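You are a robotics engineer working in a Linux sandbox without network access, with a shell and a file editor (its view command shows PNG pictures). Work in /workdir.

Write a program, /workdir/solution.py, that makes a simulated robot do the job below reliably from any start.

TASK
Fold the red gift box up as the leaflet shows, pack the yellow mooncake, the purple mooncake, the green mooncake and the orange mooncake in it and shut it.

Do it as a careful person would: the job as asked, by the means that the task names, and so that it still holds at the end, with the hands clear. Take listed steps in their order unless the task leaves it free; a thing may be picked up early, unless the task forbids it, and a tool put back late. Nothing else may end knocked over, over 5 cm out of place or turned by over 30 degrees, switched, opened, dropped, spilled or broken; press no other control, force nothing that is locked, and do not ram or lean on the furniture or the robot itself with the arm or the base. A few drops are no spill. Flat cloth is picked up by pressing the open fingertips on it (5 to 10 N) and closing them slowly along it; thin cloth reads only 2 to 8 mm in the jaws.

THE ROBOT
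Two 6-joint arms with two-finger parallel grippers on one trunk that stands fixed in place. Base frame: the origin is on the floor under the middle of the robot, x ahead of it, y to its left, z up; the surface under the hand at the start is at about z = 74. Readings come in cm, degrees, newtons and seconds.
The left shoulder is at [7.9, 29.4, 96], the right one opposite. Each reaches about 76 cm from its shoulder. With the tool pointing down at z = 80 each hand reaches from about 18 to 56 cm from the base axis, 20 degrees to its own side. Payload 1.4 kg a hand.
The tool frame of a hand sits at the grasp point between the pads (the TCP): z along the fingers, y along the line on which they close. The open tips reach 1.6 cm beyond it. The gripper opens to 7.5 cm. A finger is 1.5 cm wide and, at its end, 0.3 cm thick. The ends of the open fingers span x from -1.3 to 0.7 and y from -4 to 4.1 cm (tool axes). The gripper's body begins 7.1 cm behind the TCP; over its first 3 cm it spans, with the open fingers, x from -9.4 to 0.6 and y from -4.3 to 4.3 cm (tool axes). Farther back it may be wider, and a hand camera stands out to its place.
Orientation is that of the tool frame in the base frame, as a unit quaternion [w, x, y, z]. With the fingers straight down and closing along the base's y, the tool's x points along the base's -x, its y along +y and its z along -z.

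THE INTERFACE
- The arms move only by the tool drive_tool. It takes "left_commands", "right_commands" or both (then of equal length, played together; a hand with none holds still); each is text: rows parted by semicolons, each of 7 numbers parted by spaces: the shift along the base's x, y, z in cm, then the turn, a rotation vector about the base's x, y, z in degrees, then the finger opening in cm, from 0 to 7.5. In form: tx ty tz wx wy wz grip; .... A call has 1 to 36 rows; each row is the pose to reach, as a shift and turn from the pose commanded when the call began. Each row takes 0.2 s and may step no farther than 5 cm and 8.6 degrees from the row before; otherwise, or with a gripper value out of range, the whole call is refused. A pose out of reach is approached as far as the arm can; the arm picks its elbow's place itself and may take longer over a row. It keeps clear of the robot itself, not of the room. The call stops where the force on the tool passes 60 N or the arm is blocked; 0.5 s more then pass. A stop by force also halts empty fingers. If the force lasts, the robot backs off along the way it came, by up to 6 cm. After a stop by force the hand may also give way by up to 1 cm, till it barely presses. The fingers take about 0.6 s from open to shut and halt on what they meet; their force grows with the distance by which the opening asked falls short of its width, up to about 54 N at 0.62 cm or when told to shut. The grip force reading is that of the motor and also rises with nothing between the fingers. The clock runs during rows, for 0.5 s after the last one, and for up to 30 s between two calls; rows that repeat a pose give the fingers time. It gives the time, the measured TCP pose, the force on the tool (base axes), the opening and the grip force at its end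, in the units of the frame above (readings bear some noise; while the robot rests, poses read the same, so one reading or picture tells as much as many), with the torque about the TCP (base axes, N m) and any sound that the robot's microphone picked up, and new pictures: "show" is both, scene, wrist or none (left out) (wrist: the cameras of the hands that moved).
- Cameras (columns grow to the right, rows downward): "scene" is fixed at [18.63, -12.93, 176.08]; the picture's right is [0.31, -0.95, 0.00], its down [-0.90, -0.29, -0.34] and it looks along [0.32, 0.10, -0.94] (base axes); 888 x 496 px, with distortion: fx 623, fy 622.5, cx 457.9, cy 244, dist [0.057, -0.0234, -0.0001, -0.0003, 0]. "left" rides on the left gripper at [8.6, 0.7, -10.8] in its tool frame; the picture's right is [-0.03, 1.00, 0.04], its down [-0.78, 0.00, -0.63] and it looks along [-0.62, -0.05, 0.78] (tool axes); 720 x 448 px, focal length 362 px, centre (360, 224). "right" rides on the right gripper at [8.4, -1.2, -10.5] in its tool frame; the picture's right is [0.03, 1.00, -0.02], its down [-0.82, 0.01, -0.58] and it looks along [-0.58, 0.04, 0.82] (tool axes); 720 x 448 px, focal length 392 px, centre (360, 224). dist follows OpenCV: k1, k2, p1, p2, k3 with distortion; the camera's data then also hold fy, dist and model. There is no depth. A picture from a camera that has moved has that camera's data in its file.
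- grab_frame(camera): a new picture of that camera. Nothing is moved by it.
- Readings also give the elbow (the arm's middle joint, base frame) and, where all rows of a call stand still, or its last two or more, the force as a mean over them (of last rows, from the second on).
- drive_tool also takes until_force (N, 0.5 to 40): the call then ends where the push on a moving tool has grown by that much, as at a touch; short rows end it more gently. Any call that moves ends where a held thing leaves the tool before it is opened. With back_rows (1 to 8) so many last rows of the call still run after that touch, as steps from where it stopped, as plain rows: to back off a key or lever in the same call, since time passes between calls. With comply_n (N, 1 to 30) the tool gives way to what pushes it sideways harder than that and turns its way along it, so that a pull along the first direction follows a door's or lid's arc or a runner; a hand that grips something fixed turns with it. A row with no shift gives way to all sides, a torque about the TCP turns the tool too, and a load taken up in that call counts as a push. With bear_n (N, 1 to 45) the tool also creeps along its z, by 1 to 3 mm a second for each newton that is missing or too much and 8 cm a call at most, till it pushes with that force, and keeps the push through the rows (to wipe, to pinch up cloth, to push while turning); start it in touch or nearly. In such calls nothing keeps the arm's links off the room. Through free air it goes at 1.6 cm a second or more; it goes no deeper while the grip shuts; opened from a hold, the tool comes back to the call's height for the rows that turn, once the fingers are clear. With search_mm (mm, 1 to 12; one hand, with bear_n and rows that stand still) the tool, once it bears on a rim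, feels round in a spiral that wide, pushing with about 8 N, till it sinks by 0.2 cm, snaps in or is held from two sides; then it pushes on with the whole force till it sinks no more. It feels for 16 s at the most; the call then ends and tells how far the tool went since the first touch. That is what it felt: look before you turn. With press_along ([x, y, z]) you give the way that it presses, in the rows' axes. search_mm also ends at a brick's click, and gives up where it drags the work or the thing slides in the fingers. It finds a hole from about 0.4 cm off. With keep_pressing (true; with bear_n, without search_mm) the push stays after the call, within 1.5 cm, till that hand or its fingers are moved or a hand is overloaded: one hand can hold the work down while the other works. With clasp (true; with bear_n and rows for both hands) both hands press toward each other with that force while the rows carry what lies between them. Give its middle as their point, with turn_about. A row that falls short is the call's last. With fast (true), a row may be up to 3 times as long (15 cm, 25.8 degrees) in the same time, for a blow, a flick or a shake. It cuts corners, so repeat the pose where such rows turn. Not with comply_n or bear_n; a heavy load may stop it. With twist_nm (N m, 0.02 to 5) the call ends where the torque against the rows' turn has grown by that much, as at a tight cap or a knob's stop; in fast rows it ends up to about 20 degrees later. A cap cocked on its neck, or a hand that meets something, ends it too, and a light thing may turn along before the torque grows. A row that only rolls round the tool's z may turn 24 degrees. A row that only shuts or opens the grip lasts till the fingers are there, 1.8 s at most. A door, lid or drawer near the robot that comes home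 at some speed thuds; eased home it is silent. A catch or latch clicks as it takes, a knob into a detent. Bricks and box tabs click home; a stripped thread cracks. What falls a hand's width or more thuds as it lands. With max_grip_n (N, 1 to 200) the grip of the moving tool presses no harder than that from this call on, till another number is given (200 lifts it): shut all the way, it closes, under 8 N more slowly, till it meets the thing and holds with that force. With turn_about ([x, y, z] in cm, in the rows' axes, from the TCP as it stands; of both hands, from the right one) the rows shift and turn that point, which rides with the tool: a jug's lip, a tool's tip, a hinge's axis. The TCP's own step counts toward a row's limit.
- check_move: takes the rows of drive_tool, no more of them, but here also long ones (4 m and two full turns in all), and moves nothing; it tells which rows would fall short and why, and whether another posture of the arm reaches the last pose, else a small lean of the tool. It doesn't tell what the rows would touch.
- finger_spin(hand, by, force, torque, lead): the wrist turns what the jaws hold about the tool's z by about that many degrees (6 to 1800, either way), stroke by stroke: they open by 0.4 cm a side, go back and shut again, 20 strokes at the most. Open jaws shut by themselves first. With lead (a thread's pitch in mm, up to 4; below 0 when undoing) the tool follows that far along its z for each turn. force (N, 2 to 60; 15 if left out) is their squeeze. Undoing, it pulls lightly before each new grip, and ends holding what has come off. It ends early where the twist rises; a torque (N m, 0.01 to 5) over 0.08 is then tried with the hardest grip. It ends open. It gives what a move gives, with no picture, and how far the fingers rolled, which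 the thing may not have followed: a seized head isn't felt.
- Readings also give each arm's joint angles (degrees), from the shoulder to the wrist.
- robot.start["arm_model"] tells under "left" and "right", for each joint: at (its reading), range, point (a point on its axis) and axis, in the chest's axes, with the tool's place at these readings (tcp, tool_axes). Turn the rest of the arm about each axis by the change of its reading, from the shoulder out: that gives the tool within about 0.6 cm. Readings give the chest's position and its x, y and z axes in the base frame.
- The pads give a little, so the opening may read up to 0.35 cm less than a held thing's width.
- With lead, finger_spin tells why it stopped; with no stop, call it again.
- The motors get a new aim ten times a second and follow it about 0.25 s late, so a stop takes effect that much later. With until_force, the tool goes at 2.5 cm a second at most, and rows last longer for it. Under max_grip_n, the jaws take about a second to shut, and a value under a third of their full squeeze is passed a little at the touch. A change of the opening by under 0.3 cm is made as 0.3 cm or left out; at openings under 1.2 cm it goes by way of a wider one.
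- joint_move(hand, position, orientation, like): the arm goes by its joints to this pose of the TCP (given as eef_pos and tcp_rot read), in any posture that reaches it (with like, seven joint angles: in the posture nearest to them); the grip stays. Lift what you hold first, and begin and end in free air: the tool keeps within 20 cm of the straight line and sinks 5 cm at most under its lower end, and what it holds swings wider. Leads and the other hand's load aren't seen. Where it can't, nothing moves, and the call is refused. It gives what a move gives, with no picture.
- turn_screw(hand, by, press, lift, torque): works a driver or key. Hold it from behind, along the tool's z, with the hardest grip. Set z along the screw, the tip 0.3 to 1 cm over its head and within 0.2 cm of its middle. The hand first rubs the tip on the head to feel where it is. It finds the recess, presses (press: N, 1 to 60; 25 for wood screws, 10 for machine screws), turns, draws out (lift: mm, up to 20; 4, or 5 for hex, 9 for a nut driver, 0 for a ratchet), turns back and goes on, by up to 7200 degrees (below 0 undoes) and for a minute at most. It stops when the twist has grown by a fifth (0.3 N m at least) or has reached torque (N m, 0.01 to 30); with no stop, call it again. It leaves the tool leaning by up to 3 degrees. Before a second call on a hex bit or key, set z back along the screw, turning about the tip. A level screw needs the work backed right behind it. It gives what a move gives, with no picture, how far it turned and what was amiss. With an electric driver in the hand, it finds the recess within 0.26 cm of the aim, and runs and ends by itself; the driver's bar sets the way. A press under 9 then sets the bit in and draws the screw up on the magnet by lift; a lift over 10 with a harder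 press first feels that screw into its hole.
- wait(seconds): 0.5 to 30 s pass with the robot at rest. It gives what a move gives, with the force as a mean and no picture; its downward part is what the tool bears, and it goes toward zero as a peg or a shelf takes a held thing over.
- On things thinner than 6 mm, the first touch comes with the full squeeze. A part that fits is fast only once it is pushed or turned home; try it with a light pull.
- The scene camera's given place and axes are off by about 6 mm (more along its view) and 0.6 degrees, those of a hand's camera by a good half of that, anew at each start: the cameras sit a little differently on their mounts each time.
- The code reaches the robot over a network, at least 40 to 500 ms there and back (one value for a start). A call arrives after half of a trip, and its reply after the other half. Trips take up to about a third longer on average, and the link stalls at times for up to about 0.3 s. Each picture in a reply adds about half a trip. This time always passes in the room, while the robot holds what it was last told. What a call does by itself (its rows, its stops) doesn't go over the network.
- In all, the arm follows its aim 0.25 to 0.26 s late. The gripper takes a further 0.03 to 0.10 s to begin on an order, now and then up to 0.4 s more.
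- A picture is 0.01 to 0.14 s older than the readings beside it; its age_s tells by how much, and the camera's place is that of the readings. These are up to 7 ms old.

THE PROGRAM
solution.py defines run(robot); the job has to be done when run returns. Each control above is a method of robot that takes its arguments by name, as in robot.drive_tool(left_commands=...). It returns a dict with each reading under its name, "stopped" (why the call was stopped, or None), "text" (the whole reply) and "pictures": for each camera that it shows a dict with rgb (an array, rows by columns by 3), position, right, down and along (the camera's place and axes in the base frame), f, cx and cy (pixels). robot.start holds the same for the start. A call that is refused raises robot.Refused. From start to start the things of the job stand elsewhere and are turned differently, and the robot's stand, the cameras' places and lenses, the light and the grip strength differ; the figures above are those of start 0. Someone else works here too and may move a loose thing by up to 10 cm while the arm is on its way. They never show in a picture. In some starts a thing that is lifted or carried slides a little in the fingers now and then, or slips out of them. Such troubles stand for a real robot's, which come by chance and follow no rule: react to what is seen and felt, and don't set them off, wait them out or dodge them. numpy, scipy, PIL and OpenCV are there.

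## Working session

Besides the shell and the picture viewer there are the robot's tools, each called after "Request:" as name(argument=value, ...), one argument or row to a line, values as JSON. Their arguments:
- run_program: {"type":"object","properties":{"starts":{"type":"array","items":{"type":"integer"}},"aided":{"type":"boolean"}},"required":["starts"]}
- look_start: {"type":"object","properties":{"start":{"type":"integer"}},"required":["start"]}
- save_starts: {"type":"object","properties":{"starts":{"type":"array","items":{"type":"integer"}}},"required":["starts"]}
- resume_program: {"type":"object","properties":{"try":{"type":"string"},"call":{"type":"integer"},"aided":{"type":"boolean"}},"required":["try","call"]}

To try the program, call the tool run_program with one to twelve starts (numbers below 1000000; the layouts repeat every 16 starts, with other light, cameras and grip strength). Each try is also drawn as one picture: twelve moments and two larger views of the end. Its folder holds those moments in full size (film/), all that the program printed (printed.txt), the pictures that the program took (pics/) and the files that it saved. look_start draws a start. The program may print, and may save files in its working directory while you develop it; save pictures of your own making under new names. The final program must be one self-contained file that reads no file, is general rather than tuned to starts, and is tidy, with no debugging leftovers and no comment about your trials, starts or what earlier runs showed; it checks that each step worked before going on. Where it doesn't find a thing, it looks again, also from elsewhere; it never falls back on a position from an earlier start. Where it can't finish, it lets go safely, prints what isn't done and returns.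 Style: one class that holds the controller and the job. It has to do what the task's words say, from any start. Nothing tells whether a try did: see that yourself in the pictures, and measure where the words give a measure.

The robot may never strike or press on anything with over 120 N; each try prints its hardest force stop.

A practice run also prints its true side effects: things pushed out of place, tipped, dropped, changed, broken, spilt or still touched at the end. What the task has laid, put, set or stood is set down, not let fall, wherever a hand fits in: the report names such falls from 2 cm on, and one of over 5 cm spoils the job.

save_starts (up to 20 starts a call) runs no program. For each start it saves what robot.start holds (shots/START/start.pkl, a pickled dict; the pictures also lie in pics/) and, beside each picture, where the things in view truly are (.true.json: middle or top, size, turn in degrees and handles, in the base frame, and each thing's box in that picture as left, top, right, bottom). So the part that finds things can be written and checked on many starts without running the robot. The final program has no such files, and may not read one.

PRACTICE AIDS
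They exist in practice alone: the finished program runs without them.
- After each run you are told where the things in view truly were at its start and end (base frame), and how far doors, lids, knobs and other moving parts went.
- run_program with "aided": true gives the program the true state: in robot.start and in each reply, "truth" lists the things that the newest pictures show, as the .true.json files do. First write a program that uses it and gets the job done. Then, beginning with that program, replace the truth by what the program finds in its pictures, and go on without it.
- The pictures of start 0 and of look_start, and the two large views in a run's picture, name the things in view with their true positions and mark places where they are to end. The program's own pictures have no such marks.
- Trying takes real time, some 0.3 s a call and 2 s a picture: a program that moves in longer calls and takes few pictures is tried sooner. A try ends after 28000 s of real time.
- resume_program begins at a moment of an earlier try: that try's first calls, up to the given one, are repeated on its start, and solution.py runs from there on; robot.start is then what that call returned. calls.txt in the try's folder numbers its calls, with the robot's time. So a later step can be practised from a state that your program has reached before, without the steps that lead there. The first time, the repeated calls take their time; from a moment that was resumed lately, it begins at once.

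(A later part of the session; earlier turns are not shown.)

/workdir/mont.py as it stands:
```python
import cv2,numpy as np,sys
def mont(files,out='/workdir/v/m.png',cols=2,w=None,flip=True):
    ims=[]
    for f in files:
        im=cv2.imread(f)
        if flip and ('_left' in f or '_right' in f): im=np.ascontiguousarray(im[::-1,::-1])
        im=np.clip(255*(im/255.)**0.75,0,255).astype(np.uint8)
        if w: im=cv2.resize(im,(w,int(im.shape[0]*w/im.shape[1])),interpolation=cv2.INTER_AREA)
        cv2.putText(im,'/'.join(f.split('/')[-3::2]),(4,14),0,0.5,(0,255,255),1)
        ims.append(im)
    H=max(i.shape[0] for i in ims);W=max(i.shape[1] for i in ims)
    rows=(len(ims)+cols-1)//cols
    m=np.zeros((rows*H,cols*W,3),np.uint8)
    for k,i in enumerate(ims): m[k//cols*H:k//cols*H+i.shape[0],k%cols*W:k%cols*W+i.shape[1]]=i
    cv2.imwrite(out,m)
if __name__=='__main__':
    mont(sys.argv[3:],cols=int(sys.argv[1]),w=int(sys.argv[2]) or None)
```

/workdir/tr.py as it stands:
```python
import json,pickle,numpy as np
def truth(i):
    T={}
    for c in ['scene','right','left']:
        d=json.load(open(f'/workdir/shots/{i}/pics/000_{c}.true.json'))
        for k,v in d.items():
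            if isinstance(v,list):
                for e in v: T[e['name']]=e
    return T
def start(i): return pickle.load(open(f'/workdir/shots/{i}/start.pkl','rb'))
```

View /workdir/v/leaf.png

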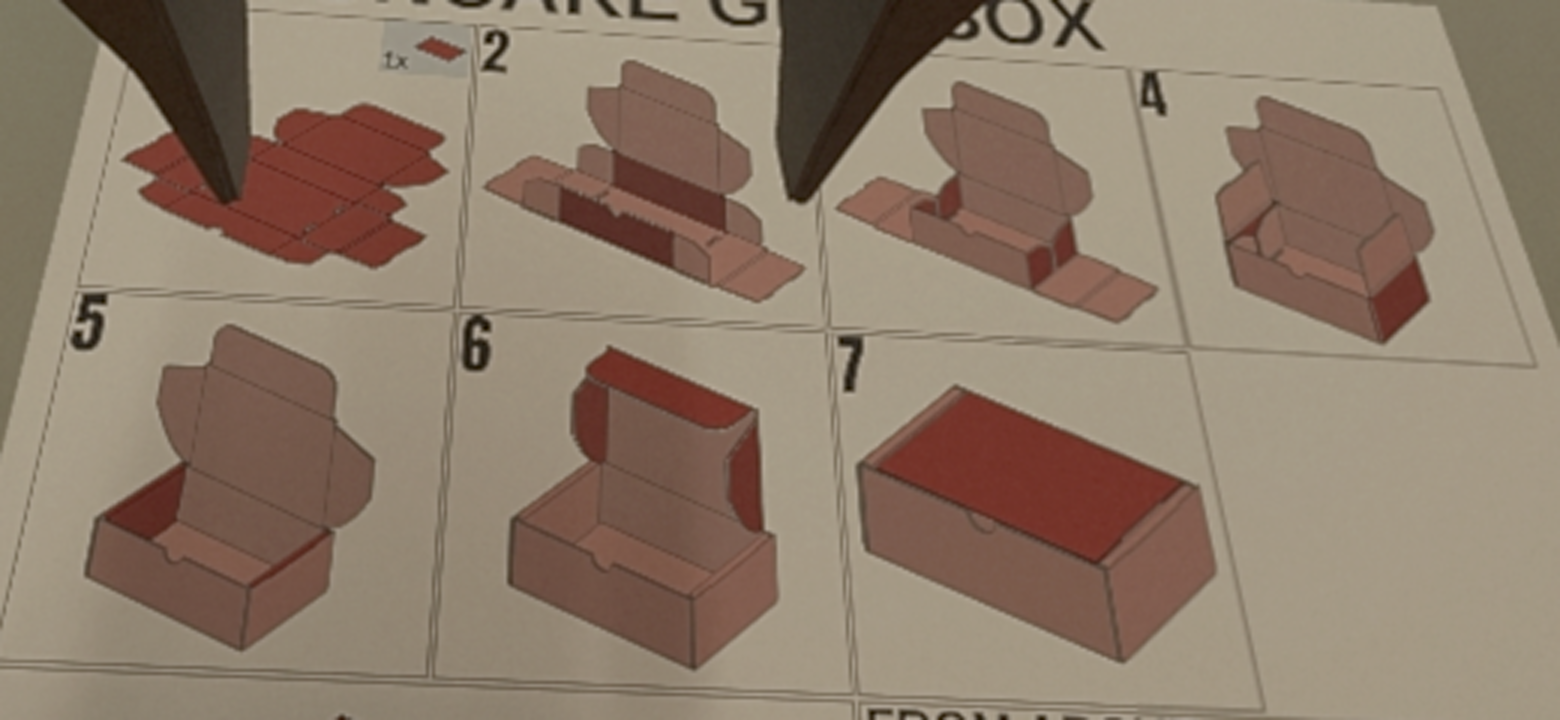

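View /workdir/v/rect.png

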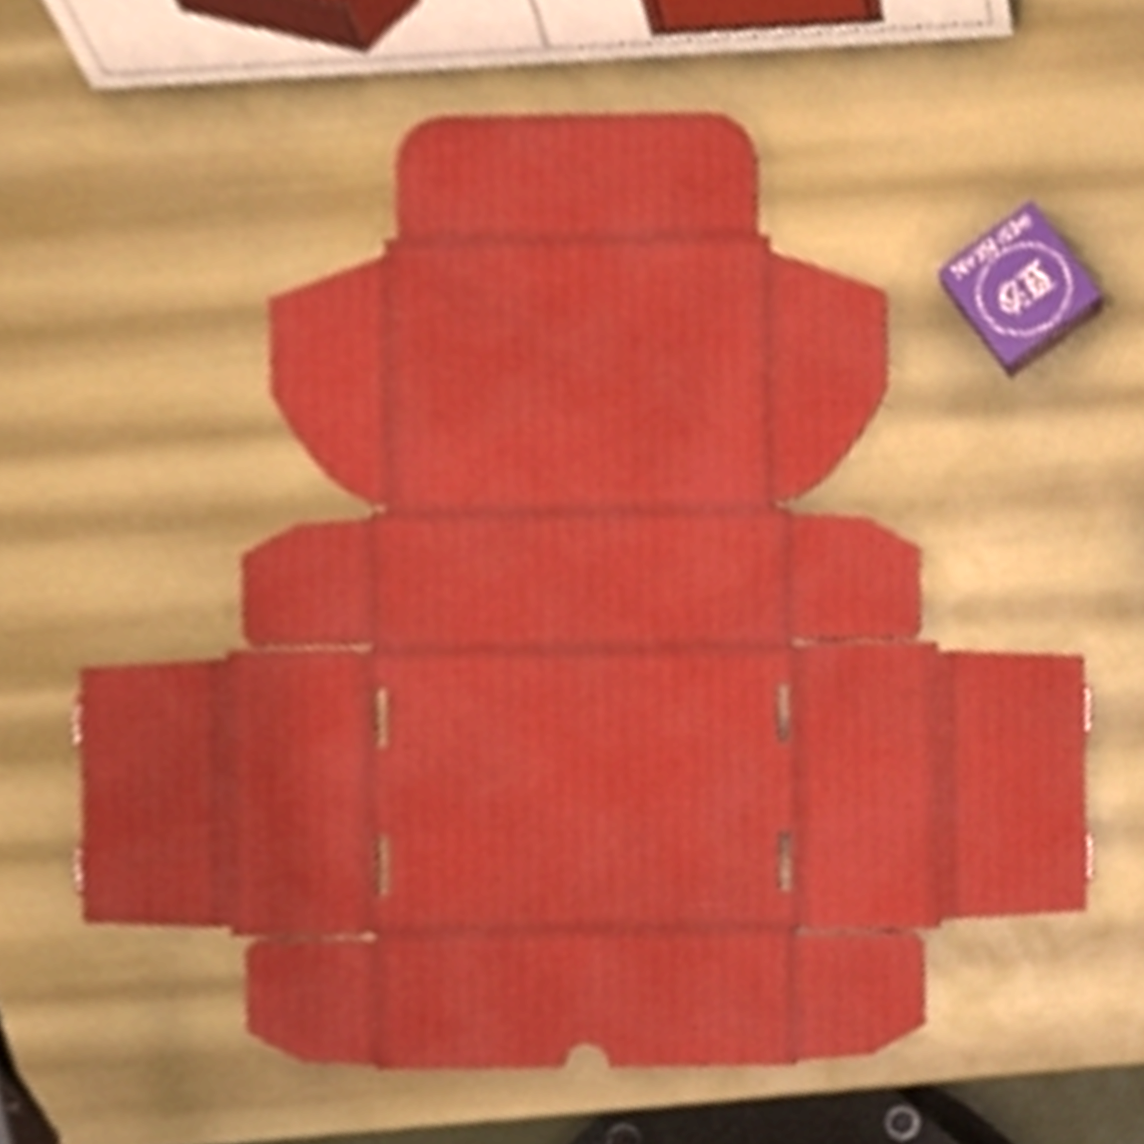

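```bash
cd /workdir; cat > lib.py <<'E'
import numpy as np, pickle, os, time
from scipy.spatial.transform import Rotation as Rot
np.set_printoptions(suppress=True,linewidth=200,precision=2)
def q2R(q): return Rot.from_quat([q[1],q[2],q[3],q[0]]).as_matrix()
def R2q(R):
    q=Rot.from_matrix(R).as_quat(); return [float(q[3]),float(q[0]),float(q[1]),float(q[2])]
DOWN=np.diag([-1.,1,-1])
def rot(ax,d): return Rot.from_euler(ax,d,degrees=True).as_matrix()
def rv(R): return Rot.from_matrix(R).as_rotvec(degrees=True)
def vr(v): return Rot.from_rotvec(np.array(v,float),degrees=True).as_matrix()
def proj(p,P):
    d=np.asarray(P)-p['position']; z=d@p['along']; x=d@p['right']/z; y=d@p['down']/z
    if 'dist' in p:
        k1,k2,p1,p2,k3=p['dist']; r=x*x+y*y; g=1+k1*r+k2*r*r+k3*r**3
        x,y=x*g+2*p1*x*y+p2*(r+2*x*x),y*g+p1*(r+2*y*y)+2*p2*x*y
    return np.stack([p['f']*x+p['cx'],p.get('fy',p['f'])*y+p['cy']],-1)
def fk_model(m,q):
    R=np.eye(3);t=np.zeros(3)
    for a,p,q0,qi in zip(m['axis'],m['point'],m['at'],q):
        a=np.array(a);p=np.array(p)
        if not a.any(): continue
        Ri=vr(a/np.linalg.norm(a)*(qi-q0))
        t=t+R@(p-Ri@p);R=R@Ri
    return R@np.array(m['tcp'])+t, R@np.array(m['tool_axes']).T
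class Dev:
    def __init__(s,robot):
        s.robot=robot; s.r=robot.start; s.f=open('log.txt','w'); s.rec=[]
        s.cmd={h:s.pose(h) for h in ('left','right')}
        s.g={h:min(7.5,max(0,s.r[h+'_width'])) for h in s.cmd}
        s.T={}; s.note(s.r)
    def log(s,*a): print(*a,file=s.f,flush=True)
    def note(s,r):
        for e in r.get('truth',[]): s.T[e['name'].replace('red gift box ','')]=e
    def pose(s,h): return np.array(s.r[h+'_eef_pos']),q2R(s.r[h+'_tcp_rot'])
    def keep(s,r,kind):
        s.r=r; s.note(r)
        s.rec.append(dict(kind=kind,cmd=dict(s.cmd),r={k:v for k,v in r.items() if k!='pictures'}))
    def save(s): pickle.dump(s.rec,open('rec.pkl','wb'))
    def jm(s,h,p,R):
        try:
            r=s.robot.joint_move(hand=h,position=list(map(float,p)),orientation=R2q(R))
            s.cmd[h]=(np.array(p,float),R); s.keep(r,'jm'); return True
        except s.robot.Refused as e: s.log('refused',e); return False
    def play(s,paths,**kw):
        n=max(len(v) for v in paths.values())
        for i in range(0,n,36):
            a={}
            for h,v in paths.items():
                v=(v+[v[-1]]*n)[:n][i:i+36]; p0,R0=s.cmd[h]
                a[h+'_commands']=';'.join(' '.join('%.3f'%x for x in [*(p-p0),*rv(R@R0.T),g]) for p,R,g in v)
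                s.cmd[h]=v[-1][:2]; s.g[h]=v[-1][2]
            r=s.robot.drive_tool(**a,**kw); s.keep(r,'drive')
            extra={k:v for k,v in r.items() if not k.startswith(('left_','right_','chest')) and 'allow a turn' not in k and k not in('text','t','truth','pictures') and v}
            if extra: s.log('   !!',extra)
            if r['stopped']: break
        return r
    def path(s,h,pts,v=2.,w=6.):
        p0,R0=s.cmd[h]; g0=s.g[h]; out=[]
        for pt in pts:
            p,R,g=(list(pt)+[None,None])[:3]
            p=p0 if p is None else np.array(p,float); R=R0 if R is None else R; g=g0 if g is None else g
            d=rv(R@R0.T); n=int(max(1,np.ceil(max(np.linalg.norm(p-p0)/v,np.linalg.norm(d)/w))))
            out+=[(p0+(p-p0)*k/n,vr(d*k/n)@R0,g) for k in range(1,n+1)]
            p0,R0,g0=p,R,g
        return out
    def go(s,h,p=None,R=None,g=None,v=2.,w=6.,**kw):
        return s.play({h:s.path(h,[(p,R,g)],v,w)},**kw)
    def show(s,h,tag=''):
        p,R=s.pose(h);r=s.r
        s.log(tag,h[0],'p',p,'e',p-s.cmd[h][0],'er',np.round(rv(R@s.cmd[h][1].T),1),'F',r[h+'_wrist_force'],'w',r[h+'_width'],'q',np.delete(r[h+'_joint angles'],2))
    def pic(s,c):
        r=s.robot.grab_frame(camera=c); s.note(r)
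        s.rec.append(dict(kind='pic',cam=c,pic=r['pictures'][c],truth=r.get('truth'),cmd=dict(s.cmd),r={k:v for k,v in s.r.items() if k!='pictures'}))
        return r['pictures'][c]
E
cat > solution.py <<'E'
import sys; sys.path.insert(0,'/workdir')
from lib import *
def run(robot):
    d=Dev(robot)
    L,Rr='left','right'
    d.go(L);d.show(L,'null')
    d.jm(Rr,[35,-30,92],DOWN);d.show(Rr,'jm');d.go(Rr);d.show(Rr,'null');d.go(Rr);d.show(Rr,'null')
    for p in ([36,15,85],[41,15,85],[36,15,85],[36,10,85],[36,15,85],[36,15,80],[36,15,85],[36,15,85.3],[36,15,85.6],[36,15,85.3],[36,15,85],[36,15,84.7],[36,15,84.4],[36,14.7,84.4],[36,14.4,84.4],[36,14.1,84.4],[36,13.8,84.4],[36.3,13.8,84.4],[36.6,13.8,84.4],[36.9,13.8,84.4]):
        d.go(L,p,DOWN);d.show(L,p)
    # right camera looks at the left gripper
    Rv=rot('z',75)@rot('y',-50)@DOWN
    d.go(Rr,[33,-8,88],Rv);d.show(Rr)
    for yaw,g in ((0,7.5),(0,0),(-45,7.5),(-90,7.5),(-90,0),(45,7.5),(90,7.5),(90,0)):
        d.go(L,[38,9,80],rot('z',yaw)@DOWN,g);d.go(L);d.show(L,yaw);d.pic(Rr)
    d.save()
E
```

```text
(no output)
```

Request:
run_program(
  starts=[4],
  aided=true,
)

```text
start 4: the program ran to its end; ended at 54 s after 49 calls; force stops 0; side effects: none; picture: runs/004_start4/film.png
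truly, at the start (base frame, cm): red gift box middle [37.2, 1.9, 73.3], turned -87.0 degrees; yellow mooncake middle [52.5, 18.7, 74.3], turned -144.0 degrees; red gift box inside top [37.6, 1.9, 73.4], turned -87.0 degrees; purple mooncake middle [40.0, -32.6, 74.3], turned 38.0 degrees; green mooncake middle [28.5, -21.5, 74.3], turned 18.0 degrees; orange mooncake middle [44.8, 35.9, 74.3], turned -119.0 degrees; red gift box right wall top middle [38.0, -14.6, 73.3], turned to 0.0 degrees (shut 90.0, open 0.0); red gift box right inner wall middle [38.2, -18.0, 73.3], turned to 0.0 degrees (shut 90.0, open 0.0); red gift box right outer wall middle [37.8, -11.1, 73.3], turned to 0.0 degrees (shut 90.0, open 0.0); red gift box right front ear middle [28.4, -10.9, 73.3], turned to -0.0 degrees (shut 90.0, open 0.0); red gift box right back ear middle [47.2, -10.0, 73.3], turned to 0.0 degrees (shut 90.0, open 0.0); red gift box front wall middle [27.7, 1.4, 73.3], turned to 0.0 degrees (shut 90.0, open 0.0); red gift box back wall middle [46.8, 2.3, 73.3], turned to -0.0 degrees (shut 90.0, open 0.0); red gift box right lid wing middle [56.8, -8.3, 73.3], turned to 0.0 degrees (shut 90.0, open 0.0); red gift box lid middle [56.2, 2.7, 73.3], turned to -0.0 degrees (shut 90.0, open 0.0); red gift box left outer wall middle [36.6, 14.9, 73.3], turned to 0.0 degrees (shut 90.0, open 0.0)
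truly, at the end (base frame, cm): red gift box middle [37.2, 1.9, 73.3], turned -87.0 degrees; yellow mooncake middle [52.5, 18.7, 74.3], turned -144.0 degrees; red gift box inside top [37.6, 1.9, 73.4], turned -87.0 degrees; purple mooncake middle [40.0, -32.6, 74.3], turned 38.0 degrees; green mooncake middle [28.5, -21.5, 74.3], turned 18.0 degrees; orange mooncake middle [44.8, 35.9, 74.3], turned -119.0 degrees; red gift box left outer wall middle [36.6, 14.9, 73.3], turned to 0.0 degrees (shut 90.0, open 0.0); red gift box left wall top middle [36.5, 18.3, 73.3], turned to 0.0 degrees (shut 90.0, open 0.0); red gift box left back ear middle [46.1, 14.7, 73.3], turned to 0.0 degrees (shut 90.0, open 0.0); red gift box left front ear middle [27.3, 13.8, 73.3], turned to -0.0 degrees (shut 90.0, open 0.0); red gift box back wall middle [46.8, 2.3, 73.3], turned to -0.0 degrees (shut 90.0, open 0.0); red gift box left inner wall middle [36.3, 21.8, 73.3], turned to 0.0 degrees (shut 90.0, open 0.0); red gift box front wall middle [27.7, 1.4, 73.3], turned to 0.0 degrees (shut 90.0, open 0.0); red gift box right outer wall middle [37.8, -11.1, 73.3], turned to 0.0 degrees (shut 90.0, open 0.0); red gift box right front ear middle [28.4, -10.9, 73.3], turned to -0.0 degrees (shut 90.0, open 0.0); red gift box right inner wall middle [38.2, -18.0, 73.3], turned to 0.0 degrees (shut 90.0, open 0.0)
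truly, parts that move: red gift box right wall top turns from 90 (shut) to 0 (open) degrees: 0 at the start, 0 to 0 on the way, 0 at the end; red gift box right inner wall turns from 90 (shut) to 0 (open) degrees: 0 at the start, 0 to 0 on the way, 0 at the end; red gift box right outer wall turns from 90 (shut) to 0 (open) degrees: 0 at the start, 0 to 0 on the way, 0 at the end; red gift box right front ear turns from 90 (shut) to 0 (open) degrees: -0 at the start, -0 to -0 on the way, -0 at the end; red gift box right back ear turns from 90 (shut) to 0 (open) degrees: 0 at the start, 0 to 0 on the way, 0 at the end; red gift box front wall turns from 90 (shut) to 0 (open) degrees: 0 at the start, 0 to 0 on the way, 0 at the end; red gift box back wall turns from 90 (shut) to 0 (open) degrees: -0 at the start, -0 to -0 on the way, -0 at the end; red gift box right lid wing turns from 90 (shut) to 0 (open) degrees: 0 at the start, 0 to 0 on the way, 0 at the end
```

```bash
cd /workdir; D=$(ls -d runs/* | tail -1); cat $D/log.txt; python3 mont.py 2 0 $(ls $D/pics/*_right.png | tail -8)
```

```text
null l p [ 25.78  46.57 100.16] e [0.   0.01 0.  ] er [0. 0. 0.] F [-0.3, -0.3, 0.0] w 7.5 q [-34.2   4.8  94.8  80.5  90.6 -33.5]
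jm r p [ 34.72 -30.    91.83] e [-0.28  0.   -0.17] er [-0.3  1.6 -2.6] F [3.5, -0.2, 0.2] w 7.5 q [ -0.2  15.9 100.8  64.9  90.3   2.5]
null r p [ 35.07 -30.13  91.78] e [ 0.07 -0.13 -0.22] er [-0.3  0.7 -0.9] F [3.3, -0.7, 0.0] w 7.5 q [ -0.2  15.8 100.9  64.   90.3   0.7]
null r p [ 35.07 -30.13  91.78] e [ 0.07 -0.13 -0.22] er [-0.3  0.7 -0.9] F [3.5, 0.2, -0.1] w 7.5 q [ -0.2  15.8 100.9  64.   90.3   0.7]
[36, 15, 85] l p [35.52 15.37 85.2 ] e [-0.48  0.37  0.2 ] er [-0.1  0.6 -0.8] F [-3.1, 2.2, -0.3] w 7.5 q [ 23.3  27.4 100.4  52.8  89.6  22.5]
[41, 15, 85] l p [41.12 14.7  85.26] e [ 0.12 -0.3   0.26] er [-0.8 -1.3  0.5] F [-3.5, 2.6, -0.8] w 7.5 q [21.  36.7 85.1 56.8 89.7 21.4]
[36, 15, 85] l p [35.8  15.39 84.62] e [-0.2   0.39 -0.38] er [ 0.3  1.8 -0.5] F [2.7, -1.0, -0.3] w 7.5 q [23.  29.5 98.8 53.5 89.6 22.6]
[36, 10, 85] l p [35.99 10.18 85.31] e [-0.01  0.18  0.31] er [-0.9 -0.6 -0.9] F [-2.6, 2.1, -0.3] w 7.5 q [29.8 31.5 93.5 54.1 89.6 29. ]
[36, 15, 85] l p [35.81 14.84 84.56] e [-0.19 -0.16 -0.44] er [0.3 1.4 0.8] F [3.2, -0.7, 0.6] w 7.5 q [23.7 29.6 98.7 53.1 89.7 24.5]
[36, 15, 80] l p [35.79 14.84 80.78] e [-0.21 -0.16  0.78] er [-0.3  0.2  0.3] F [-0.5, -0.5, 0.6] w 7.5 q [ 23.7  32.3 103.9  43.9  89.7  24.1]
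[36, 15, 85] l p [35.74 14.85 84.09] e [-0.26 -0.15 -0.91] er [-0.1  0.6  0.3] F [-0.3, 0.1, -1.4] w 7.5 q [ 23.7  29.1 100.4  51.   89.7  24.1]
[36, 15, 85.3] l p [35.34 15.06 84.23] e [-0.66  0.06 -1.07] er [0.3 1.7 0.5] F [0.2, 0.3, -2.2] w 7.5 q [ 23.7  29.1 100.3  52.3  89.7  24.1]
[36, 15, 85.6] l p [35.36 15.05 84.46] e [-0.64  0.05 -1.14] er [0.3 1.8 0.3] F [-0.3, -1.0, -1.4] w 7.5 q [23.7 29.1 99.9 52.8 89.7 24.1]
[36, 15, 85.3] l p [35.35 15.06 84.45] e [-0.65  0.06 -0.85] er [0.3 1.8 0.3] F [-0.2, -0.2, -2.7] w 7.5 q [23.7 29.1 99.9 52.8 89.7 24.1]
[36, 15, 85] l p [35.39 15.04 84.42] e [-0.61  0.04 -0.58] er [0.3 1.7 0.3] F [-0.4, -1.3, -1.6] w 7.5 q [23.7 29.1 99.9 52.7 89.7 24.1]
[36, 15, 84.7] l p [35.53 14.98 84.37] e [-0.47 -0.02 -0.33] er [0.2 1.4 0.3] F [0.2, -0.3, -1.2] w 7.5 q [23.7 29.1 99.9 52.3 89.7 24.1]
[36, 15, 84.4] l p [35.7  14.93 84.29] e [-0.3  -0.07 -0.11] er [0.  0.9 0.5] F [1.4, -1.0, 0.0] w 7.5 q [23.7 29.2 99.9 51.8 89.7 24.1]
[36, 14.7, 84.4] l p [35.72 14.79 84.29] e [-0.28  0.09 -0.11] er [0.  0.9 0.3] F [0.3, 0.5, 0.2] w 7.5 q [23.8 29.2 99.9 51.7 89.6 24.1]
[36, 14.4, 84.4] l p [35.67 14.71 84.3 ] e [-0.33  0.31 -0.1 ] er [0.  0.9 0.2] F [-0.1, 0.9, 0.0] w 7.5 q [24.  29.2 99.9 51.7 89.6 24.1]
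[36, 14.1, 84.4] l p [35.61 14.52 84.34] e [-0.39  0.42 -0.06] er [ 0.   0.8 -0.2] F [-1.7, 1.6, -0.4] w 7.5 q [24.3 29.2 99.8 51.7 89.6 24.2]
[36, 13.8, 84.4] l p [35.63 14.18 84.42] e [-0.37  0.38  0.02] er [-0.1  0.6 -0.3] F [-3.2, 1.2, -0.1] w 7.5 q [24.8 29.2 99.5 51.8 89.6 24.5]
[36.3, 13.8, 84.4] l p [36.09 13.99 84.66] e [-0.21  0.19  0.26] er [-0.5 -0.1 -0.2] F [-3.1, 2.6, -0.5] w 7.5 q [24.7 29.2 98.7 51.8 89.6 24.6]
[36.6, 13.8, 84.4] l p [36.47 13.85 84.72] e [-0.13  0.05  0.32] er [-0.6 -0.3 -0.1] F [-3.3, 1.3, -0.8] w 7.5 q [24.7 29.7 97.8 51.9 89.6 24.6]
[36.9, 13.8, 84.4] l p [36.76 13.79 84.67] e [-0.14 -0.01  0.27] er [-0.6 -0.3 -0.1] F [-3.4, 1.4, -0.1] w 7.5 q [24.6 30.3 97.  52.1 89.6 24.5]
 r p [33.11 -8.46 88.2 ] e [ 0.11 -0.46  0.2 ] er [-0.8  1.  -1.7] F [0.3, -0.3, 1.4] w 7.5 q [ 26.6  -0.1 138.    4.2  56.4 -34.4]
0 l p [37.72  9.21 80.46] e [-0.28  0.21  0.46] er [-0.2  0.6 -0.3] F [-3.3, 2.4, 0.2] w 7.5 q [29.8 41.2 89.6 49.7 89.6 29.4]
0 l p [37.77  9.16 80.46] e [-0.23  0.16  0.46] er [-0.2  0.3  0. ] F [-1.9, 1.7, 0.7] w 0.0 q [29.8 41.1 89.6 49.5 89.6 29.8]
-45 l p [38.18  9.05 80.46] e [0.18 0.05 0.46] er [-0.7 -0.5  0.8] F [-2.0, 1.0, 0.6] w 7.5 q [ 34.1  42.2  87.5  49.6  89.7 -10. ]
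-90 l p [37.85  9.21 79.22] e [-0.15  0.21 -0.78] er [0.7 1.4 1. ] F [1.9, -1.8, -1.0] w 7.5 q [ 38.2  41.4  92.3  47.7  89.7 -51. ]
-90 l p [37.76  9.3  79.2 ] e [-0.24  0.3  -0.8 ] er [0.7 1.4 0.6] F [3.5, -1.5, -0.8] w 0.0 q [ 38.2  41.1  92.9  47.5  89.7 -51.1]
45 l p [37.57  8.82 79.36] e [-0.43 -0.18 -0.64] er [ 0.4  1.4 -1. ] F [3.7, -1.4, -0.9] w 7.5 q [27.5 38.3 97.4 45.7 89.8 71.6]
90 l p [37.81  9.04 79.41] e [-0.19  0.04 -0.59] er [ 0.5  1.5 -0.6] F [4.2, -0.7, -1.0] w 7.5 q [ 27.3  32.4 107.4  41.8  89.7 116.7]
90 l p [37.74  9.09 79.37] e [-0.26  0.09 -0.63] er [ 0.5  1.5 -0.3] F [2.7, -1.3, -1.0] w 0.0 q [ 27.4  32.2 107.7  41.6  89.8 117.1]
```

View /workdir/v/m.png

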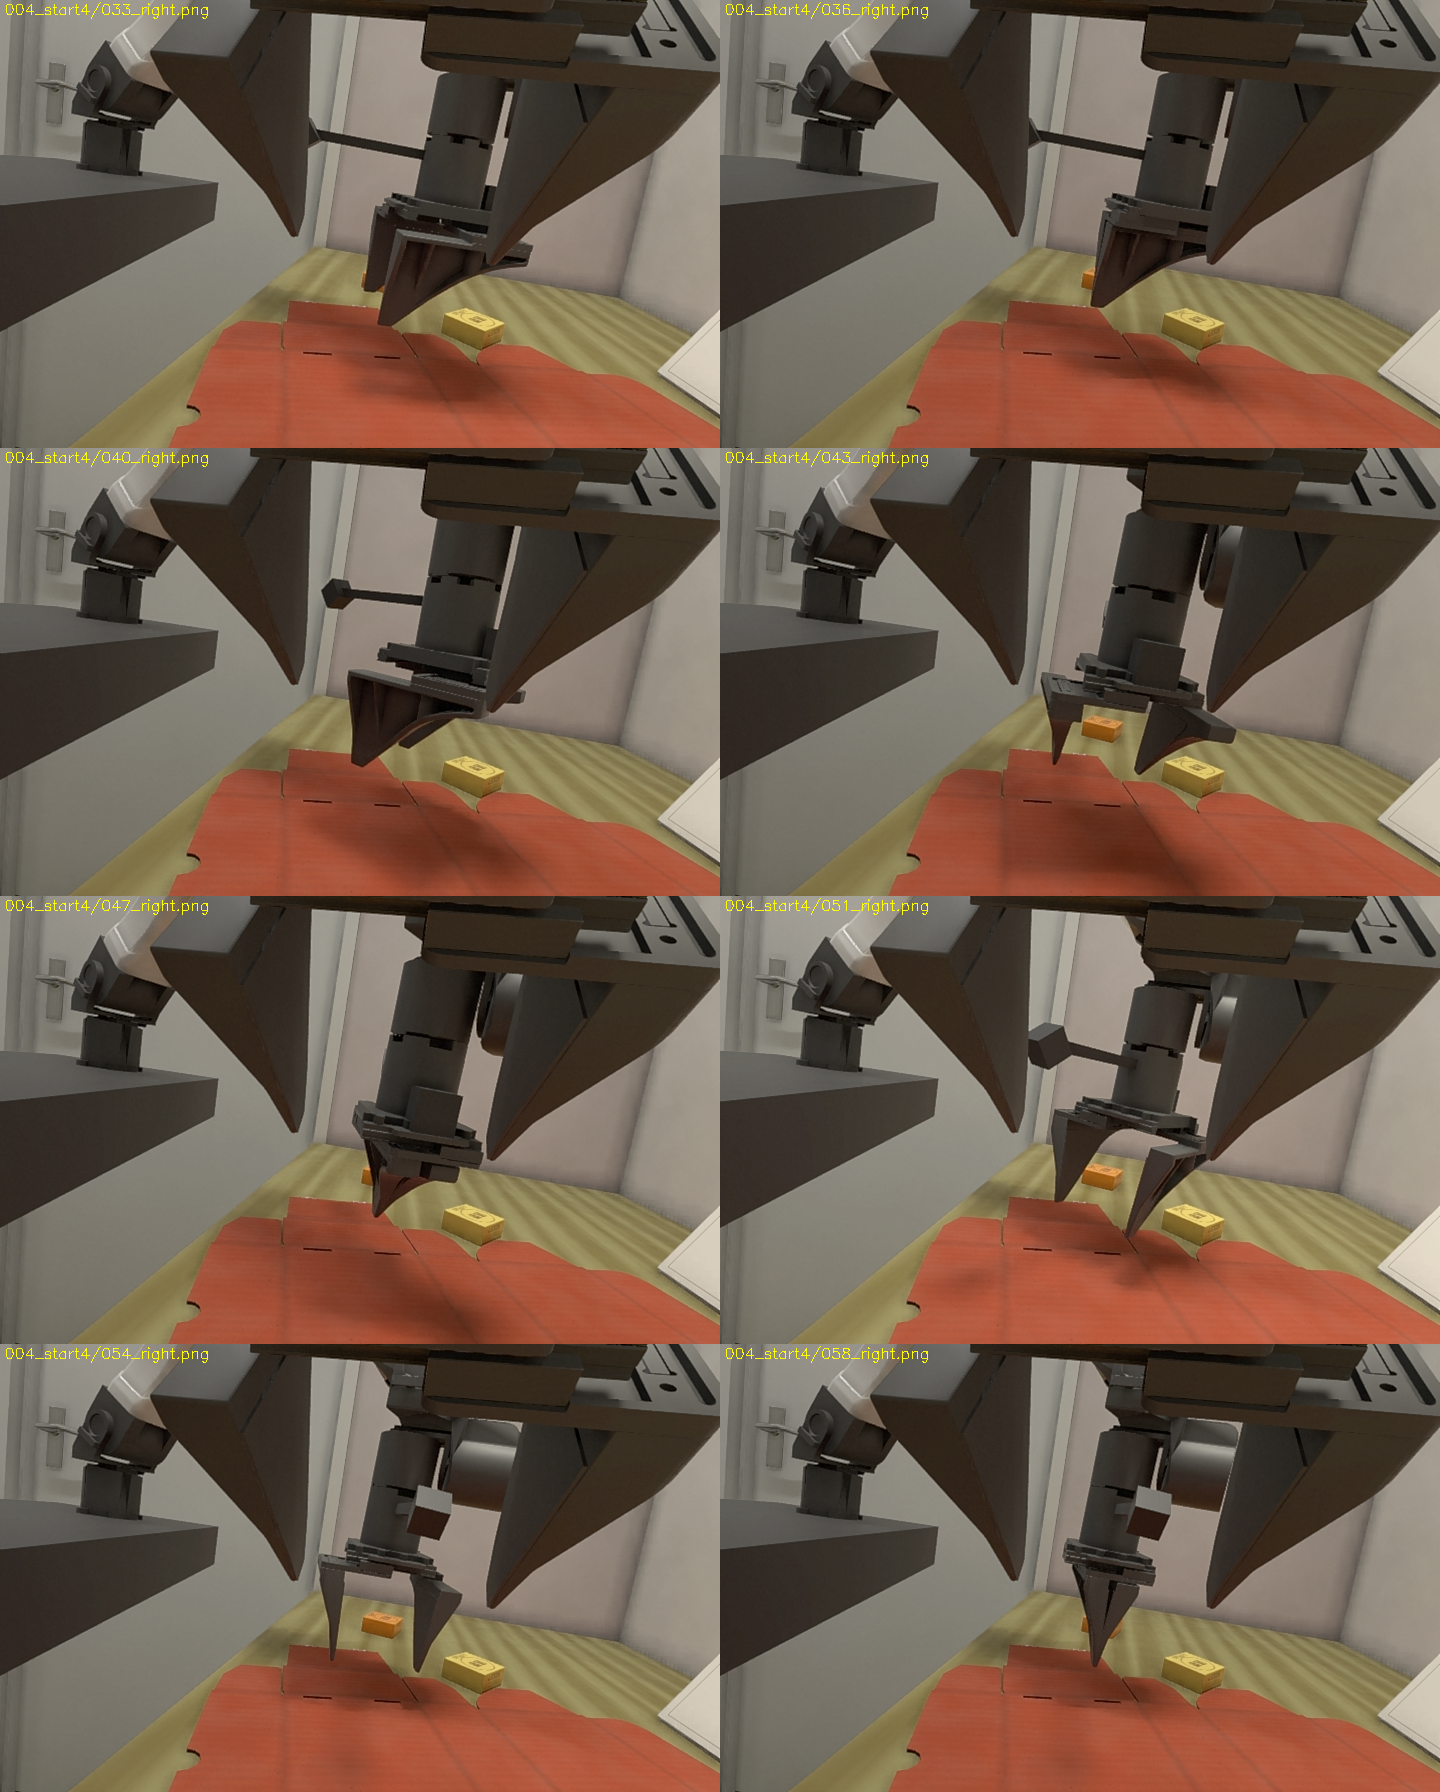

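```bash
cd /workdir; cat > t1.py <<'E'
from lib import *
from tr import *
np.set_printoptions(precision=3)
for i in (0,4,9):
  s=start(i)
  for h in ('left','right'):
    m=s['arm_model'][h]
    q=[0,0,0,90,90,90,0]
    R=np.eye(3);t=np.zeros(3);out=[]
    for a,p,q0,qi in zip(m['axis'],m['point'],m['at'],q):
        a=np.array(a);p=np.array(p)
        if not a.any(): continue
        out.append(np.r_[R@p+t,R@a])
        Ri=vr(a/np.linalg.norm(a)*(qi-q0))
        t=t+R@(p-Ri@p);R=R@Ri
    if i==0: print(np.array(out))
    p,R=fk_model(m,q);print(i,h,p,rv(R@DOWN.T),s['chest position'],s['chest axes'])
rec=pickle.load(open('runs/004_start4/rec.pkl','rb'));s=start(4)
for e in rec[::5]:
    r=e['r'];p,R=fk_model(s['arm_model']['left'],r['left_joint angles'])
    print(p+r['chest position']-r['left_eef_pos'],rv(R@q2R(r['left_tcp_rot']).T),r['chest position'],r['chest axes'][0])
E
python3 t1.py
```

```text
[[ 6.    30.    -4.09   0.     0.    -1.   ]
 [ 8.002 29.998  0.     0.     1.     0.   ]
 [ 8.005 30.    26.401  0.     1.    -0.   ]
 [32.505 29.994 32.4    0.     1.    -0.   ]
 [36.454 30.001 24.996  1.    -0.    -0.   ]
 [32.496 30.    21.47   0.    -0.     1.   ]]
0 left [28.102 29.996  8.364] [ 0.002  0.01  -0.   ] [-0.0, -0.0, 96.01] [[1.0, 0.0003, 0.0], [-0.0003, 1.0, 0.0], [0.0, 0.0, 1.0]]
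[[  6.    -30.     -4.09    0.      0.      1.   ]
 [  8.001 -30.002  -0.     -0.      1.      0.   ]
 [  7.999 -29.998  26.399  -0.      1.     -0.   ]
 [ 32.501 -29.997  32.397  -0.      1.      0.   ]
 [ 36.451 -29.995  25.004  -1.     -0.      0.   ]
 [ 32.503 -29.998  21.467   0.      0.     -1.   ]]
0 right [ 28.1   -30.004   8.374] [ 0.003 -0.002  0.004] [-0.0, -0.0, 96.01] [[1.0, 0.0003, 0.0], [-0.0003, 1.0, 0.0], [0.0, 0.0, 1.0]]
4 left [28.097 30.     8.366] [-0.004 -0.001  0.   ] [0.0, 0.01, 96.0] [[1.0, 0.0, 0.0], [0.0, 1.0, 0.0], [0.0, 0.0, 1.0]]
4 right [ 28.095 -30.002   8.372] [-0.006  0.001 -0.003] [0.0, 0.01, 96.0] [[1.0, 0.0, 0.0], [0.0, 1.0, 0.0], [0.0, 0.0, 1.0]]
9 left [28.096 29.999  8.367] [-0.001  0.005  0.002] [-0.01, -0.01, 96.0] [[1.0, 0.0, 0.0], [0.0, 1.0, 0.0], [0.0, 0.0, 1.0]]
9 right [ 28.107 -30.      8.374] [-0.003 -0.004  0.002] [-0.01, -0.01, 96.0] [[1.0, 0.0, 0.0], [0.0, 1.0, 0.0], [0.0, 0.0, 1.0]]
[-0.026  0.012 -0.023] [-0.019  0.07   0.127] [0.0, 0.01, 96.0] [1.0, 0.0, 0.0]
[-0.016  0.022 -0.02 ] [ 0.012  0.063 -0.062] [0.0, 0.01, 96.0] [1.0, 0.0, 0.0]
[0.025 0.037 0.038] [0.039 0.006 0.058] [0.0, 0.01, 96.0] [1.0, 0.0, 0.0]
[0.015 0.003 0.018] [ 0.02  -0.065  0.06 ] [0.0, 0.01, 96.0] [1.0, 0.0, 0.0]
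[-0.     0.001  0.007] [-0.045  0.049  0.046] [0.0, 0.01, 96.0] [1.0, 0.0, 0.0]
[-0.053  0.037 -0.057] [ 0.057  0.146 -0.125] [0.0, 0.01, 96.0] [1.0, 0.0, 0.0]
[ 0.007 -0.003  0.004] [-0.023  0.029  0.001] [0.0, 0.01, 96.0] [1.0, 0.0, 0.0]
[ 0.041 -0.056  0.02 ] [-0.094 -0.093 -0.168] [0.0, 0.01, 96.0] [1.0, 0.0, 0.0]
[0.01  0.033 0.04 ] [ 0.04  -0.072  0.02 ] [0.0, 0.01, 96.0] [1.0, 0.0, 0.0]
[-0.021  0.042 -0.015] [-0.028  0.102  0.054] [0.0, 0.01, 96.0] [1.0, 0.0, 0.0]
```

```bash
cd /workdir; cat >> lib.py <<'E'

SIDE={'left':1,'right':-1}
LO=np.array([-148,-88,-88,-178,-88,-118.]);HI=np.array([148,118,85,-2,88,118.])
FORE=np.hypot(24.5,6);BEND=np.arctan2(6,24.5)
def Rx(a): c,s=np.cos(a),np.sin(a); return np.array([[1,0,0],[0,c,-s],[0,s,c]])
def Ry(a): c,s=np.cos(a),np.sin(a); return np.array([[c,0,s],[0,1,0],[-s,0,c]])
def Rz(a): c,s=np.cos(a),np.sin(a); return np.array([[c,-s,0],[s,c,0],[0,0,1]])
def joints(h,r):
    q=r[h+'_joint angles'];k=SIDE[h]
    return np.array([-k*q[0],q[1],q[3]-90,q[4]-90,k*(q[5]-90),k*q[6]])
def fk(h,a,full=False):
    a=np.radians(a);R1=Rz(a[0]);B=np.array([6,30*SIDE[h],96.]);S=B+R1@[2,0,0]
    E=S+R1@Ry(a[1])@[0,0,26.4];F=E+R1@Ry(a[1]+a[2])@[24.5,0,6]
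    R4=R1@Ry(a[1]+a[2]+a[3]);W=F+R4@[0,0,-7.4];R=R4@Rx(a[4])@Rz(a[5])@DOWN
    p=W+R@[4.4,0,16.63]
    if full: return p,R,[B,S,E,F,W,W],[R1[:,2],R1[:,1],R1[:,1],R1[:,1],R4[:,0],-R[:,2]]
    return p,R
def jac(h,a,pt=None):
    p,R,P,A=fk(h,a,True)
    if pt is not None: p=pt
    return np.array([np.r_[np.cross(x,p-o),x] for o,x in zip(P,A)]).T
def ik(h,p,R):
    W=p-R@[4.4,0,16.63]-[6,30*SIDE[h],96.];a1=np.arctan2(W[1],W[0])
    M=Rz(-a1)@R@DOWN
    a5=-np.arcsin(np.clip(M[1,2],-1,1));ph=np.arctan2(M[0,2],M[2,2]);a6=np.arctan2(M[1,0],M[1,1])
    x=np.hypot(W[0],W[1])-2+7.4*np.sin(ph);z=W[2]+7.4*np.cos(ph);D=np.hypot(x,z)
    c=(D*D-26.4**2-FORE**2)/(2*26.4*FORE)
    if abs(c)>1: return np.full(6,np.nan)
    e=np.arccos(c);a2=np.arctan2(x,z)-np.arctan2(FORE*np.sin(e),26.4+FORE*c);a3=e-np.pi/2+BEND
    return np.degrees([a1,a2,a3,ph-a2-a3,a5,a6])
def margin(h,p,R):
    a=ik(h,np.array(p,float),R)
    return -99 if np.isnan(a[0]) else min((a-LO).min(),(HI-a).min(),a[2]+76)
E
cat > t1.py <<'E'
from lib import *
rec=pickle.load(open('runs/004_start4/rec.pkl','rb'))
h='left';prev=None
for e in rec:
    if e['kind']=='pic':continue
    r=e['r'];a=joints(h,r);c=ik(h,*e['cmd'][h])
    if prev is not None and np.abs(a-prev).max()>0: print('d',a-prev,'err',c-a)
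    prev=a
E
python3 t1.py
```

```text
d [-0.1  0.   0.   0.   0.   0. ] err [ 0.05 -0.05 -0.01 -0.02 -0.03 -0.08]
d [-57.4  22.6   5.6 -27.7  -1.   56. ] err [-0.26  0.8  -0.89 -0.5   0.4   1.06]
d [  2.3   9.3 -15.3   4.    0.1  -1.1] err [ 0.16  1.1  -1.05  1.35  0.3  -0.56]
d [-2.  -7.2 13.7 -3.3 -0.1  1.2] err [-0.56 -1.3   0.71 -1.2   0.4   0.96]
d [-6.8  2.  -5.3  0.6  0.   6.4] err [-0.37  1.28 -1.21  0.83  0.4   1.17]
d [ 6.1 -1.9  5.2 -1.   0.1 -4.5] err [ 0.14 -1.4   0.81 -0.8   0.3  -0.94]
d [ 0.   2.7  5.2 -9.2  0.  -0.4] err [ 0.14  1.14  0.14 -1.38  0.3  -0.54]
d [ 0.  -3.2 -3.5  7.1  0.   0. ] err [ 0.14 -0.9  -0.89  1.3   0.3  -0.54]
d [ 0.   0.  -0.1  1.3  0.   0. ] err [ 0.14 -1.16 -1.14  0.6   0.3  -0.54]
d [ 0.   0.  -0.4  0.5  0.   0. ] err [ 0.14 -1.42 -1.08  0.7   0.3  -0.54]
d [ 0.   0.   0.  -0.1  0.   0. ] err [ 0.14 -0.9  -0.39 -0.4   0.3  -0.54]
d [ 0.   0.   0.  -0.4  0.   0. ] err [ 0.14 -0.63 -0.06 -0.61  0.3  -0.54]
d [ 0.   0.1  0.  -0.5  0.   0. ] err [ 0.14 -0.46  0.26 -0.71  0.3  -0.54]
d [-0.1  0.   0.  -0.1 -0.1  0. ] err [-0.18 -0.22 -0.11 -0.47  0.4  -0.12]
d [-0.2  0.   0.   0.   0.   0. ] err [-0.39  0.02 -0.49 -0.34  0.4   0.29]
d [-0.3  0.  -0.1  0.   0.   0.1] err [-0.51  0.27 -0.77 -0.2   0.4   0.61]
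d [-0.5  0.  -0.3  0.1  0.   0.3] err [-0.42  0.52 -0.87 -0.15  0.4   0.72]
d [ 0.1  0.  -0.8  0.   0.   0.1] err [-0.33  1.06 -0.91  0.16  0.4   0.43]
d [ 0.   0.5 -0.9  0.1  0.   0. ] err [-0.14  1.1  -0.87  0.37  0.4   0.24]
d [ 0.1  0.6 -0.8  0.2  0.  -0.1] err [-0.05  1.05 -0.94  0.49  0.4   0.15]
d [ 0.   0.  -0.1  0.1  0.   0. ] err [-0.05  1.05 -0.84  0.39  0.4   0.15]
d [-5.2 10.9 -7.2 -2.5  0.   4.6] err [-0.18  0.71 -0.42 -0.88  0.4   0.88]
d [ 0.   0.  -0.1  0.   0.   0.3] err [-0.18  0.71 -0.32 -0.88  0.4   0.58]
d [ 0.  -0.1  0.  -0.2  0.   0.4] err [-0.18  0.81 -0.32 -0.68  0.4   0.18]
d [ -4.3   1.1  -2.1   0.1   0.1 -38.8] err [-0.38  0.85 -0.27  0.12  0.3  -1.52]
d [ 0.  0.  0.  0.  0. -1.] err [-0.38  0.85 -0.27  0.12  0.3  -0.52]
d [ -4.1  -0.8   4.8  -1.6   0.  -39.6] err [-0.24 -1.78  1.04 -0.96  0.3  -1.96]
d [ 0.   0.   0.  -0.3  0.  -1.4] err [-0.24 -1.78  1.04 -0.66  0.3  -0.56]
d [ 0.  -0.3  0.6 -0.2  0.  -0.1] err [-0.24 -1.48  0.44 -0.46  0.3  -0.46]
d [ 10.7  -2.8   4.5  -1.8   0.1 122.2] err [ 0.5  -1.42  0.74 -0.72  0.2   0.9 ]
d [0.  0.  0.  0.  0.  0.5] err [ 0.5  -1.42  0.74 -0.72  0.2   0.4 ]
d [ 0.2 -5.9  9.9 -3.8 -0.1 44. ] err [-0.12 -1.61  1.17 -1.16  0.3   1.82]
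d [ 0.   0.   0.1 -0.1  0.   1.1] err [-0.12 -1.61  1.07 -1.06  0.3   0.72]
d [-0.1 -0.2  0.3 -0.2  0.1  0.4] err [-0.02 -1.41  0.77 -0.86  0.2   0.32]
```

```bash
cd /workdir; cat > t1.py <<'E'
from lib import *
rec=pickle.load(open('runs/004_start4/rec.pkl','rb'))
h='left';A=[];B=[]
for e in rec[4:]:
    if e['kind']=='pic':continue
    r=e['r'];a=joints(h,r);c=ik(h,*e['cmd'][h])
    J=jac(h,a);J[:3]/=100
    tau=-J.T@np.r_[r[h+'_wrist_force'],r[h+'_torque']]
    A.append(np.radians(c-a));B.append(tau)
A=np.array(A);B=np.array(B)
for j in range(6): print(np.polyfit(A[:,j],B[:,j],1),np.corrcoef(A[:,j],B[:,j])[0,1])
print(np.c_[np.degrees(A),B][:14])
E
python3 t1.py
```

```text
[ 6.9  -0.06] 0.12905415766450068
[-10.26  -0.22] -0.5058867270389511
[68.49  0.03] 0.8812336560577171
[-28.59  -0.19] -0.4714871711060087
[-0.88 -0.02] -0.009604352493555204
[0.25 0.02] 0.03514811967923997
[[-0.26  0.8  -0.89 -0.5   0.4   1.06 -0.12 -0.53 -1.36 -0.91 -0.14  0.16]
 [ 0.16  1.1  -1.05  1.35  0.3  -0.56 -0.41 -0.72 -1.48 -0.96 -0.18  0.09]
 [-0.56 -1.3   0.71 -1.2   0.4   0.96 -0.05  0.22  0.92  0.69 -0.02  0.01]
 [-0.37  1.28 -1.21  0.83  0.4   1.17 -0.07 -0.42 -1.12 -0.75 -0.14  0.14]
 [ 0.14 -1.4   0.81 -0.8   0.3  -0.94 -0.31  0.54  1.2   0.73 -0.04 -0.06]
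 [ 0.14  1.14  0.14 -1.38  0.3  -0.54  0.22  0.13 -0.01 -0.1   0.16 -0.02]
 [ 0.14 -0.9  -0.89  1.3   0.3  -0.54  0.02 -0.46 -0.35  0.   -0.03  0.  ]
 [ 0.14 -1.16 -1.14  0.6   0.3  -0.54 -0.14 -0.65 -0.35  0.14 -0.1  -0.01]
 [ 0.14 -1.42 -1.08  0.7   0.3  -0.54  0.31 -0.38 -0.17  0.14  0.19 -0.07]
 [ 0.14 -1.16 -0.74  0.1   0.3  -0.54  0.07 -0.84 -0.52  0.11  0.03 -0.03]
 [ 0.14 -0.9  -0.39 -0.4   0.3  -0.54  0.43 -0.54 -0.3   0.05  0.2  -0.07]
 [ 0.14 -0.63 -0.06 -0.61  0.3  -0.54  0.02 -0.37 -0.15  0.09  0.03 -0.05]
 [ 0.14 -0.46  0.26 -0.71  0.3  -0.54  0.06  0.2   0.59  0.4   0.04 -0.07]
 [-0.18 -0.22 -0.11 -0.47  0.4  -0.12 -0.21  0.06  0.05 -0.01 -0.05  0.  ]]
```

```bash
cd /workdir; cat >> lib.py <<'E'

DEAD=np.array([.38,1.2,.9,.7,.4,.55]);KP=np.array([80,80,80,10,10,10.])
L,Rr='left','right'
TIP=np.array([0,0,1.6])
class Dev2(Dev):
    """poses are finger-tip poses in the box frame (z=0 on the table)"""
    def __init__(s,robot):
        super().__init__(robot)
        s.B=np.eye(3);s.o=np.zeros(3);s.off={h:np.zeros(3) for h in SIDE}
        s.sg={h:np.zeros(6) for h in SIDE};s.des=dict(s.cmd);s.F={h:np.zeros(3) for h in SIDE}
        s.n=0
    def keep(s,r,kind):
        super().keep(r,kind)
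    def dump(s,name):
        pickle.dump({k:getattr(s,k) for k in('cmd','g','B','o','off','sg','des','F')},open(name+'.state','wb'));s.log('== state',name,'t',s.r['t'])
    def load(s,f): s.__dict__.update(pickle.load(open(f,'rb')))
    def frame(s):
        b=s.T['red gift box'];s.B=rot('z',b['yaw']+90);s.o=np.array([*b['centre'][:2],b['foot_top_z'][0]])
    def tip(s,h,pose=None):
        p,R=pose or s.pose(h);return s.B.T@(p+R@TIP-s.o-s.off[h]),s.B.T@R
    def world(s,h,p,R):
        R=s.B@R;return s.o+s.off[h]+s.B@np.array(p,float)-R@TIP,R
    def rows(s,h,pts,v,w):
        p0,R0=s.tip(h,s.des[h]);g0=s.g[h];F0=s.F[h];out=[]
        for pt in pts:
            p,R,g,F=(list(pt)+[None]*3)[:4]
            p=p0 if p is None else np.array(p,float); R=R0 if R is None else R; g=g0 if g is None else g; F=F0 if F is None else np.array(F,float)
            d=rv(R@R0.T); n=int(max(1,np.ceil(max(np.linalg.norm(p-p0)/v,np.linalg.norm(d)/w,np.linalg.norm(F-F0)/2))))
            out+=[(p0+(p-p0)*k/n,vr(d*k/n)@R0,g0+(g-g0)*k/n,F0+(F-F0)*k/n) for k in range(1,n+1)]
            p0,R0,g0,F0=p,R,g,F
        return out
    def comp(s,h,rows):
        out=[];a0=ik(h,*s.des[h])
        for p,R,g,F in rows:
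            P=s.world(h,p,R);a=ik(h,*P)
            if margin(h,*P)<0: s.log('LIMIT',h,p,a)
            if np.isnan(a[0]): out.append((*P,g));s.des[h]=P;continue
            s.sg[h]=np.clip(s.sg[h]+np.nan_to_num(a-a0)/0.4,-1,1);a0=a
            tau=jac(h,a,P[0]+P[1]@TIP)[:3].T@(s.B@F)/100
            out.append((*fk(h,a+DEAD*s.sg[h]+np.degrees(tau/KP)),g));s.des[h]=P;s.F[h]=F
        return out
    def mv(s,h,*pts,v=1.5,w=5,**kw):
        return s.play({h:s.comp(h,s.rows(h,pts,v,w))},**kw)
    def mv2(s,pl,pr,v=1.5,w=5,**kw):
        return s.play({h:s.comp(h,s.rows(h,p,v,w)) for h,p in((L,pl),(Rr,pr))},**kw)
    def angles(s):
        o={}
        for e in s.r.get('truth',[]):
            n=e['name'].replace('red gift box ','')
            if 'now' in e: o[''.join(x[0] for x in n.split())]=round(e['now'])
            elif n=='red gift box': b='box %s yaw %d tilt %d'%(np.round(s.B.T@(e['centre']-s.o),1),e['yaw'],e['tilt'])
        return b+' '+' '.join('%s=%d'%kv for kv in sorted(o.items()) if kv[1]) if o else ''
    def st(s,h,tag=''):
        p,R=s.tip(h);pd,Rd=s.tip(h,s.des[h])
        s.log(tag,h[0],'p',p,'e',p-pd,'F',np.round(s.B.T@s.r[h+'_wrist_force'],0),'w',s.r[h+'_width'],s.angles())
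    def look(s,*cams):
        t={}
        for c in cams:
            s.pic(c)
            for e in s.rec[-1]['truth'] or []: t[e['name']]=e
        s.r=dict(s.r,truth=list(t.values()));s.log('look',s.angles())
def ori(yaw=0,lean=0,toward=0):
    """finger pointing down, yawed; then leaned so that the tip points toward azimuth `toward`"""
    t=np.radians(toward);return vr(np.array([np.sin(t),-np.cos(t),0])*lean)@rot('z',yaw)@DOWN
E
cat > solution.py <<'E'
import sys; sys.path.insert(0,'/workdir')
from lib import *
def run(robot):
    d=Dev2(robot);d.frame()
    d.mv2([([0,25,12],ori(0),0),([0,25,3],)],[([0,-4,12],ori(0),0),([0,-4,3],)],v=3)
    d.st(L);d.st(Rr);d.look(L,Rr)
    for F in (0,2,4,8,12,6):
        d.mv(Rr,([0,-4,-.3],None,None,[0,0,-F]));d.st(Rr,F);d.log('   dq',ik(Rr,*d.cmd[Rr])-joints(Rr,d.r))
    d.mv(L,([0,25,-.3],None,None,[0,0,-1]));d.st(L);d.look(L)
    z=d.tip(L)[0][2];d.off[L][2]+=z
    for y in (24,23.5,23,22.5):
        d.mv(L,([0,y,0],));d.st(L,y)
    d.look(L)
    for a in (3,6,10,15,20,30,40):
        t=np.radians(a);d.mv(L,([0,9.8+12.7*np.cos(t),12.7*np.sin(t)],None,None,[0,0,0]),v=.7);d.st(L,a)
    d.look(L,Rr,'scene')
    d.save()
E
```

```text
(no output)
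```

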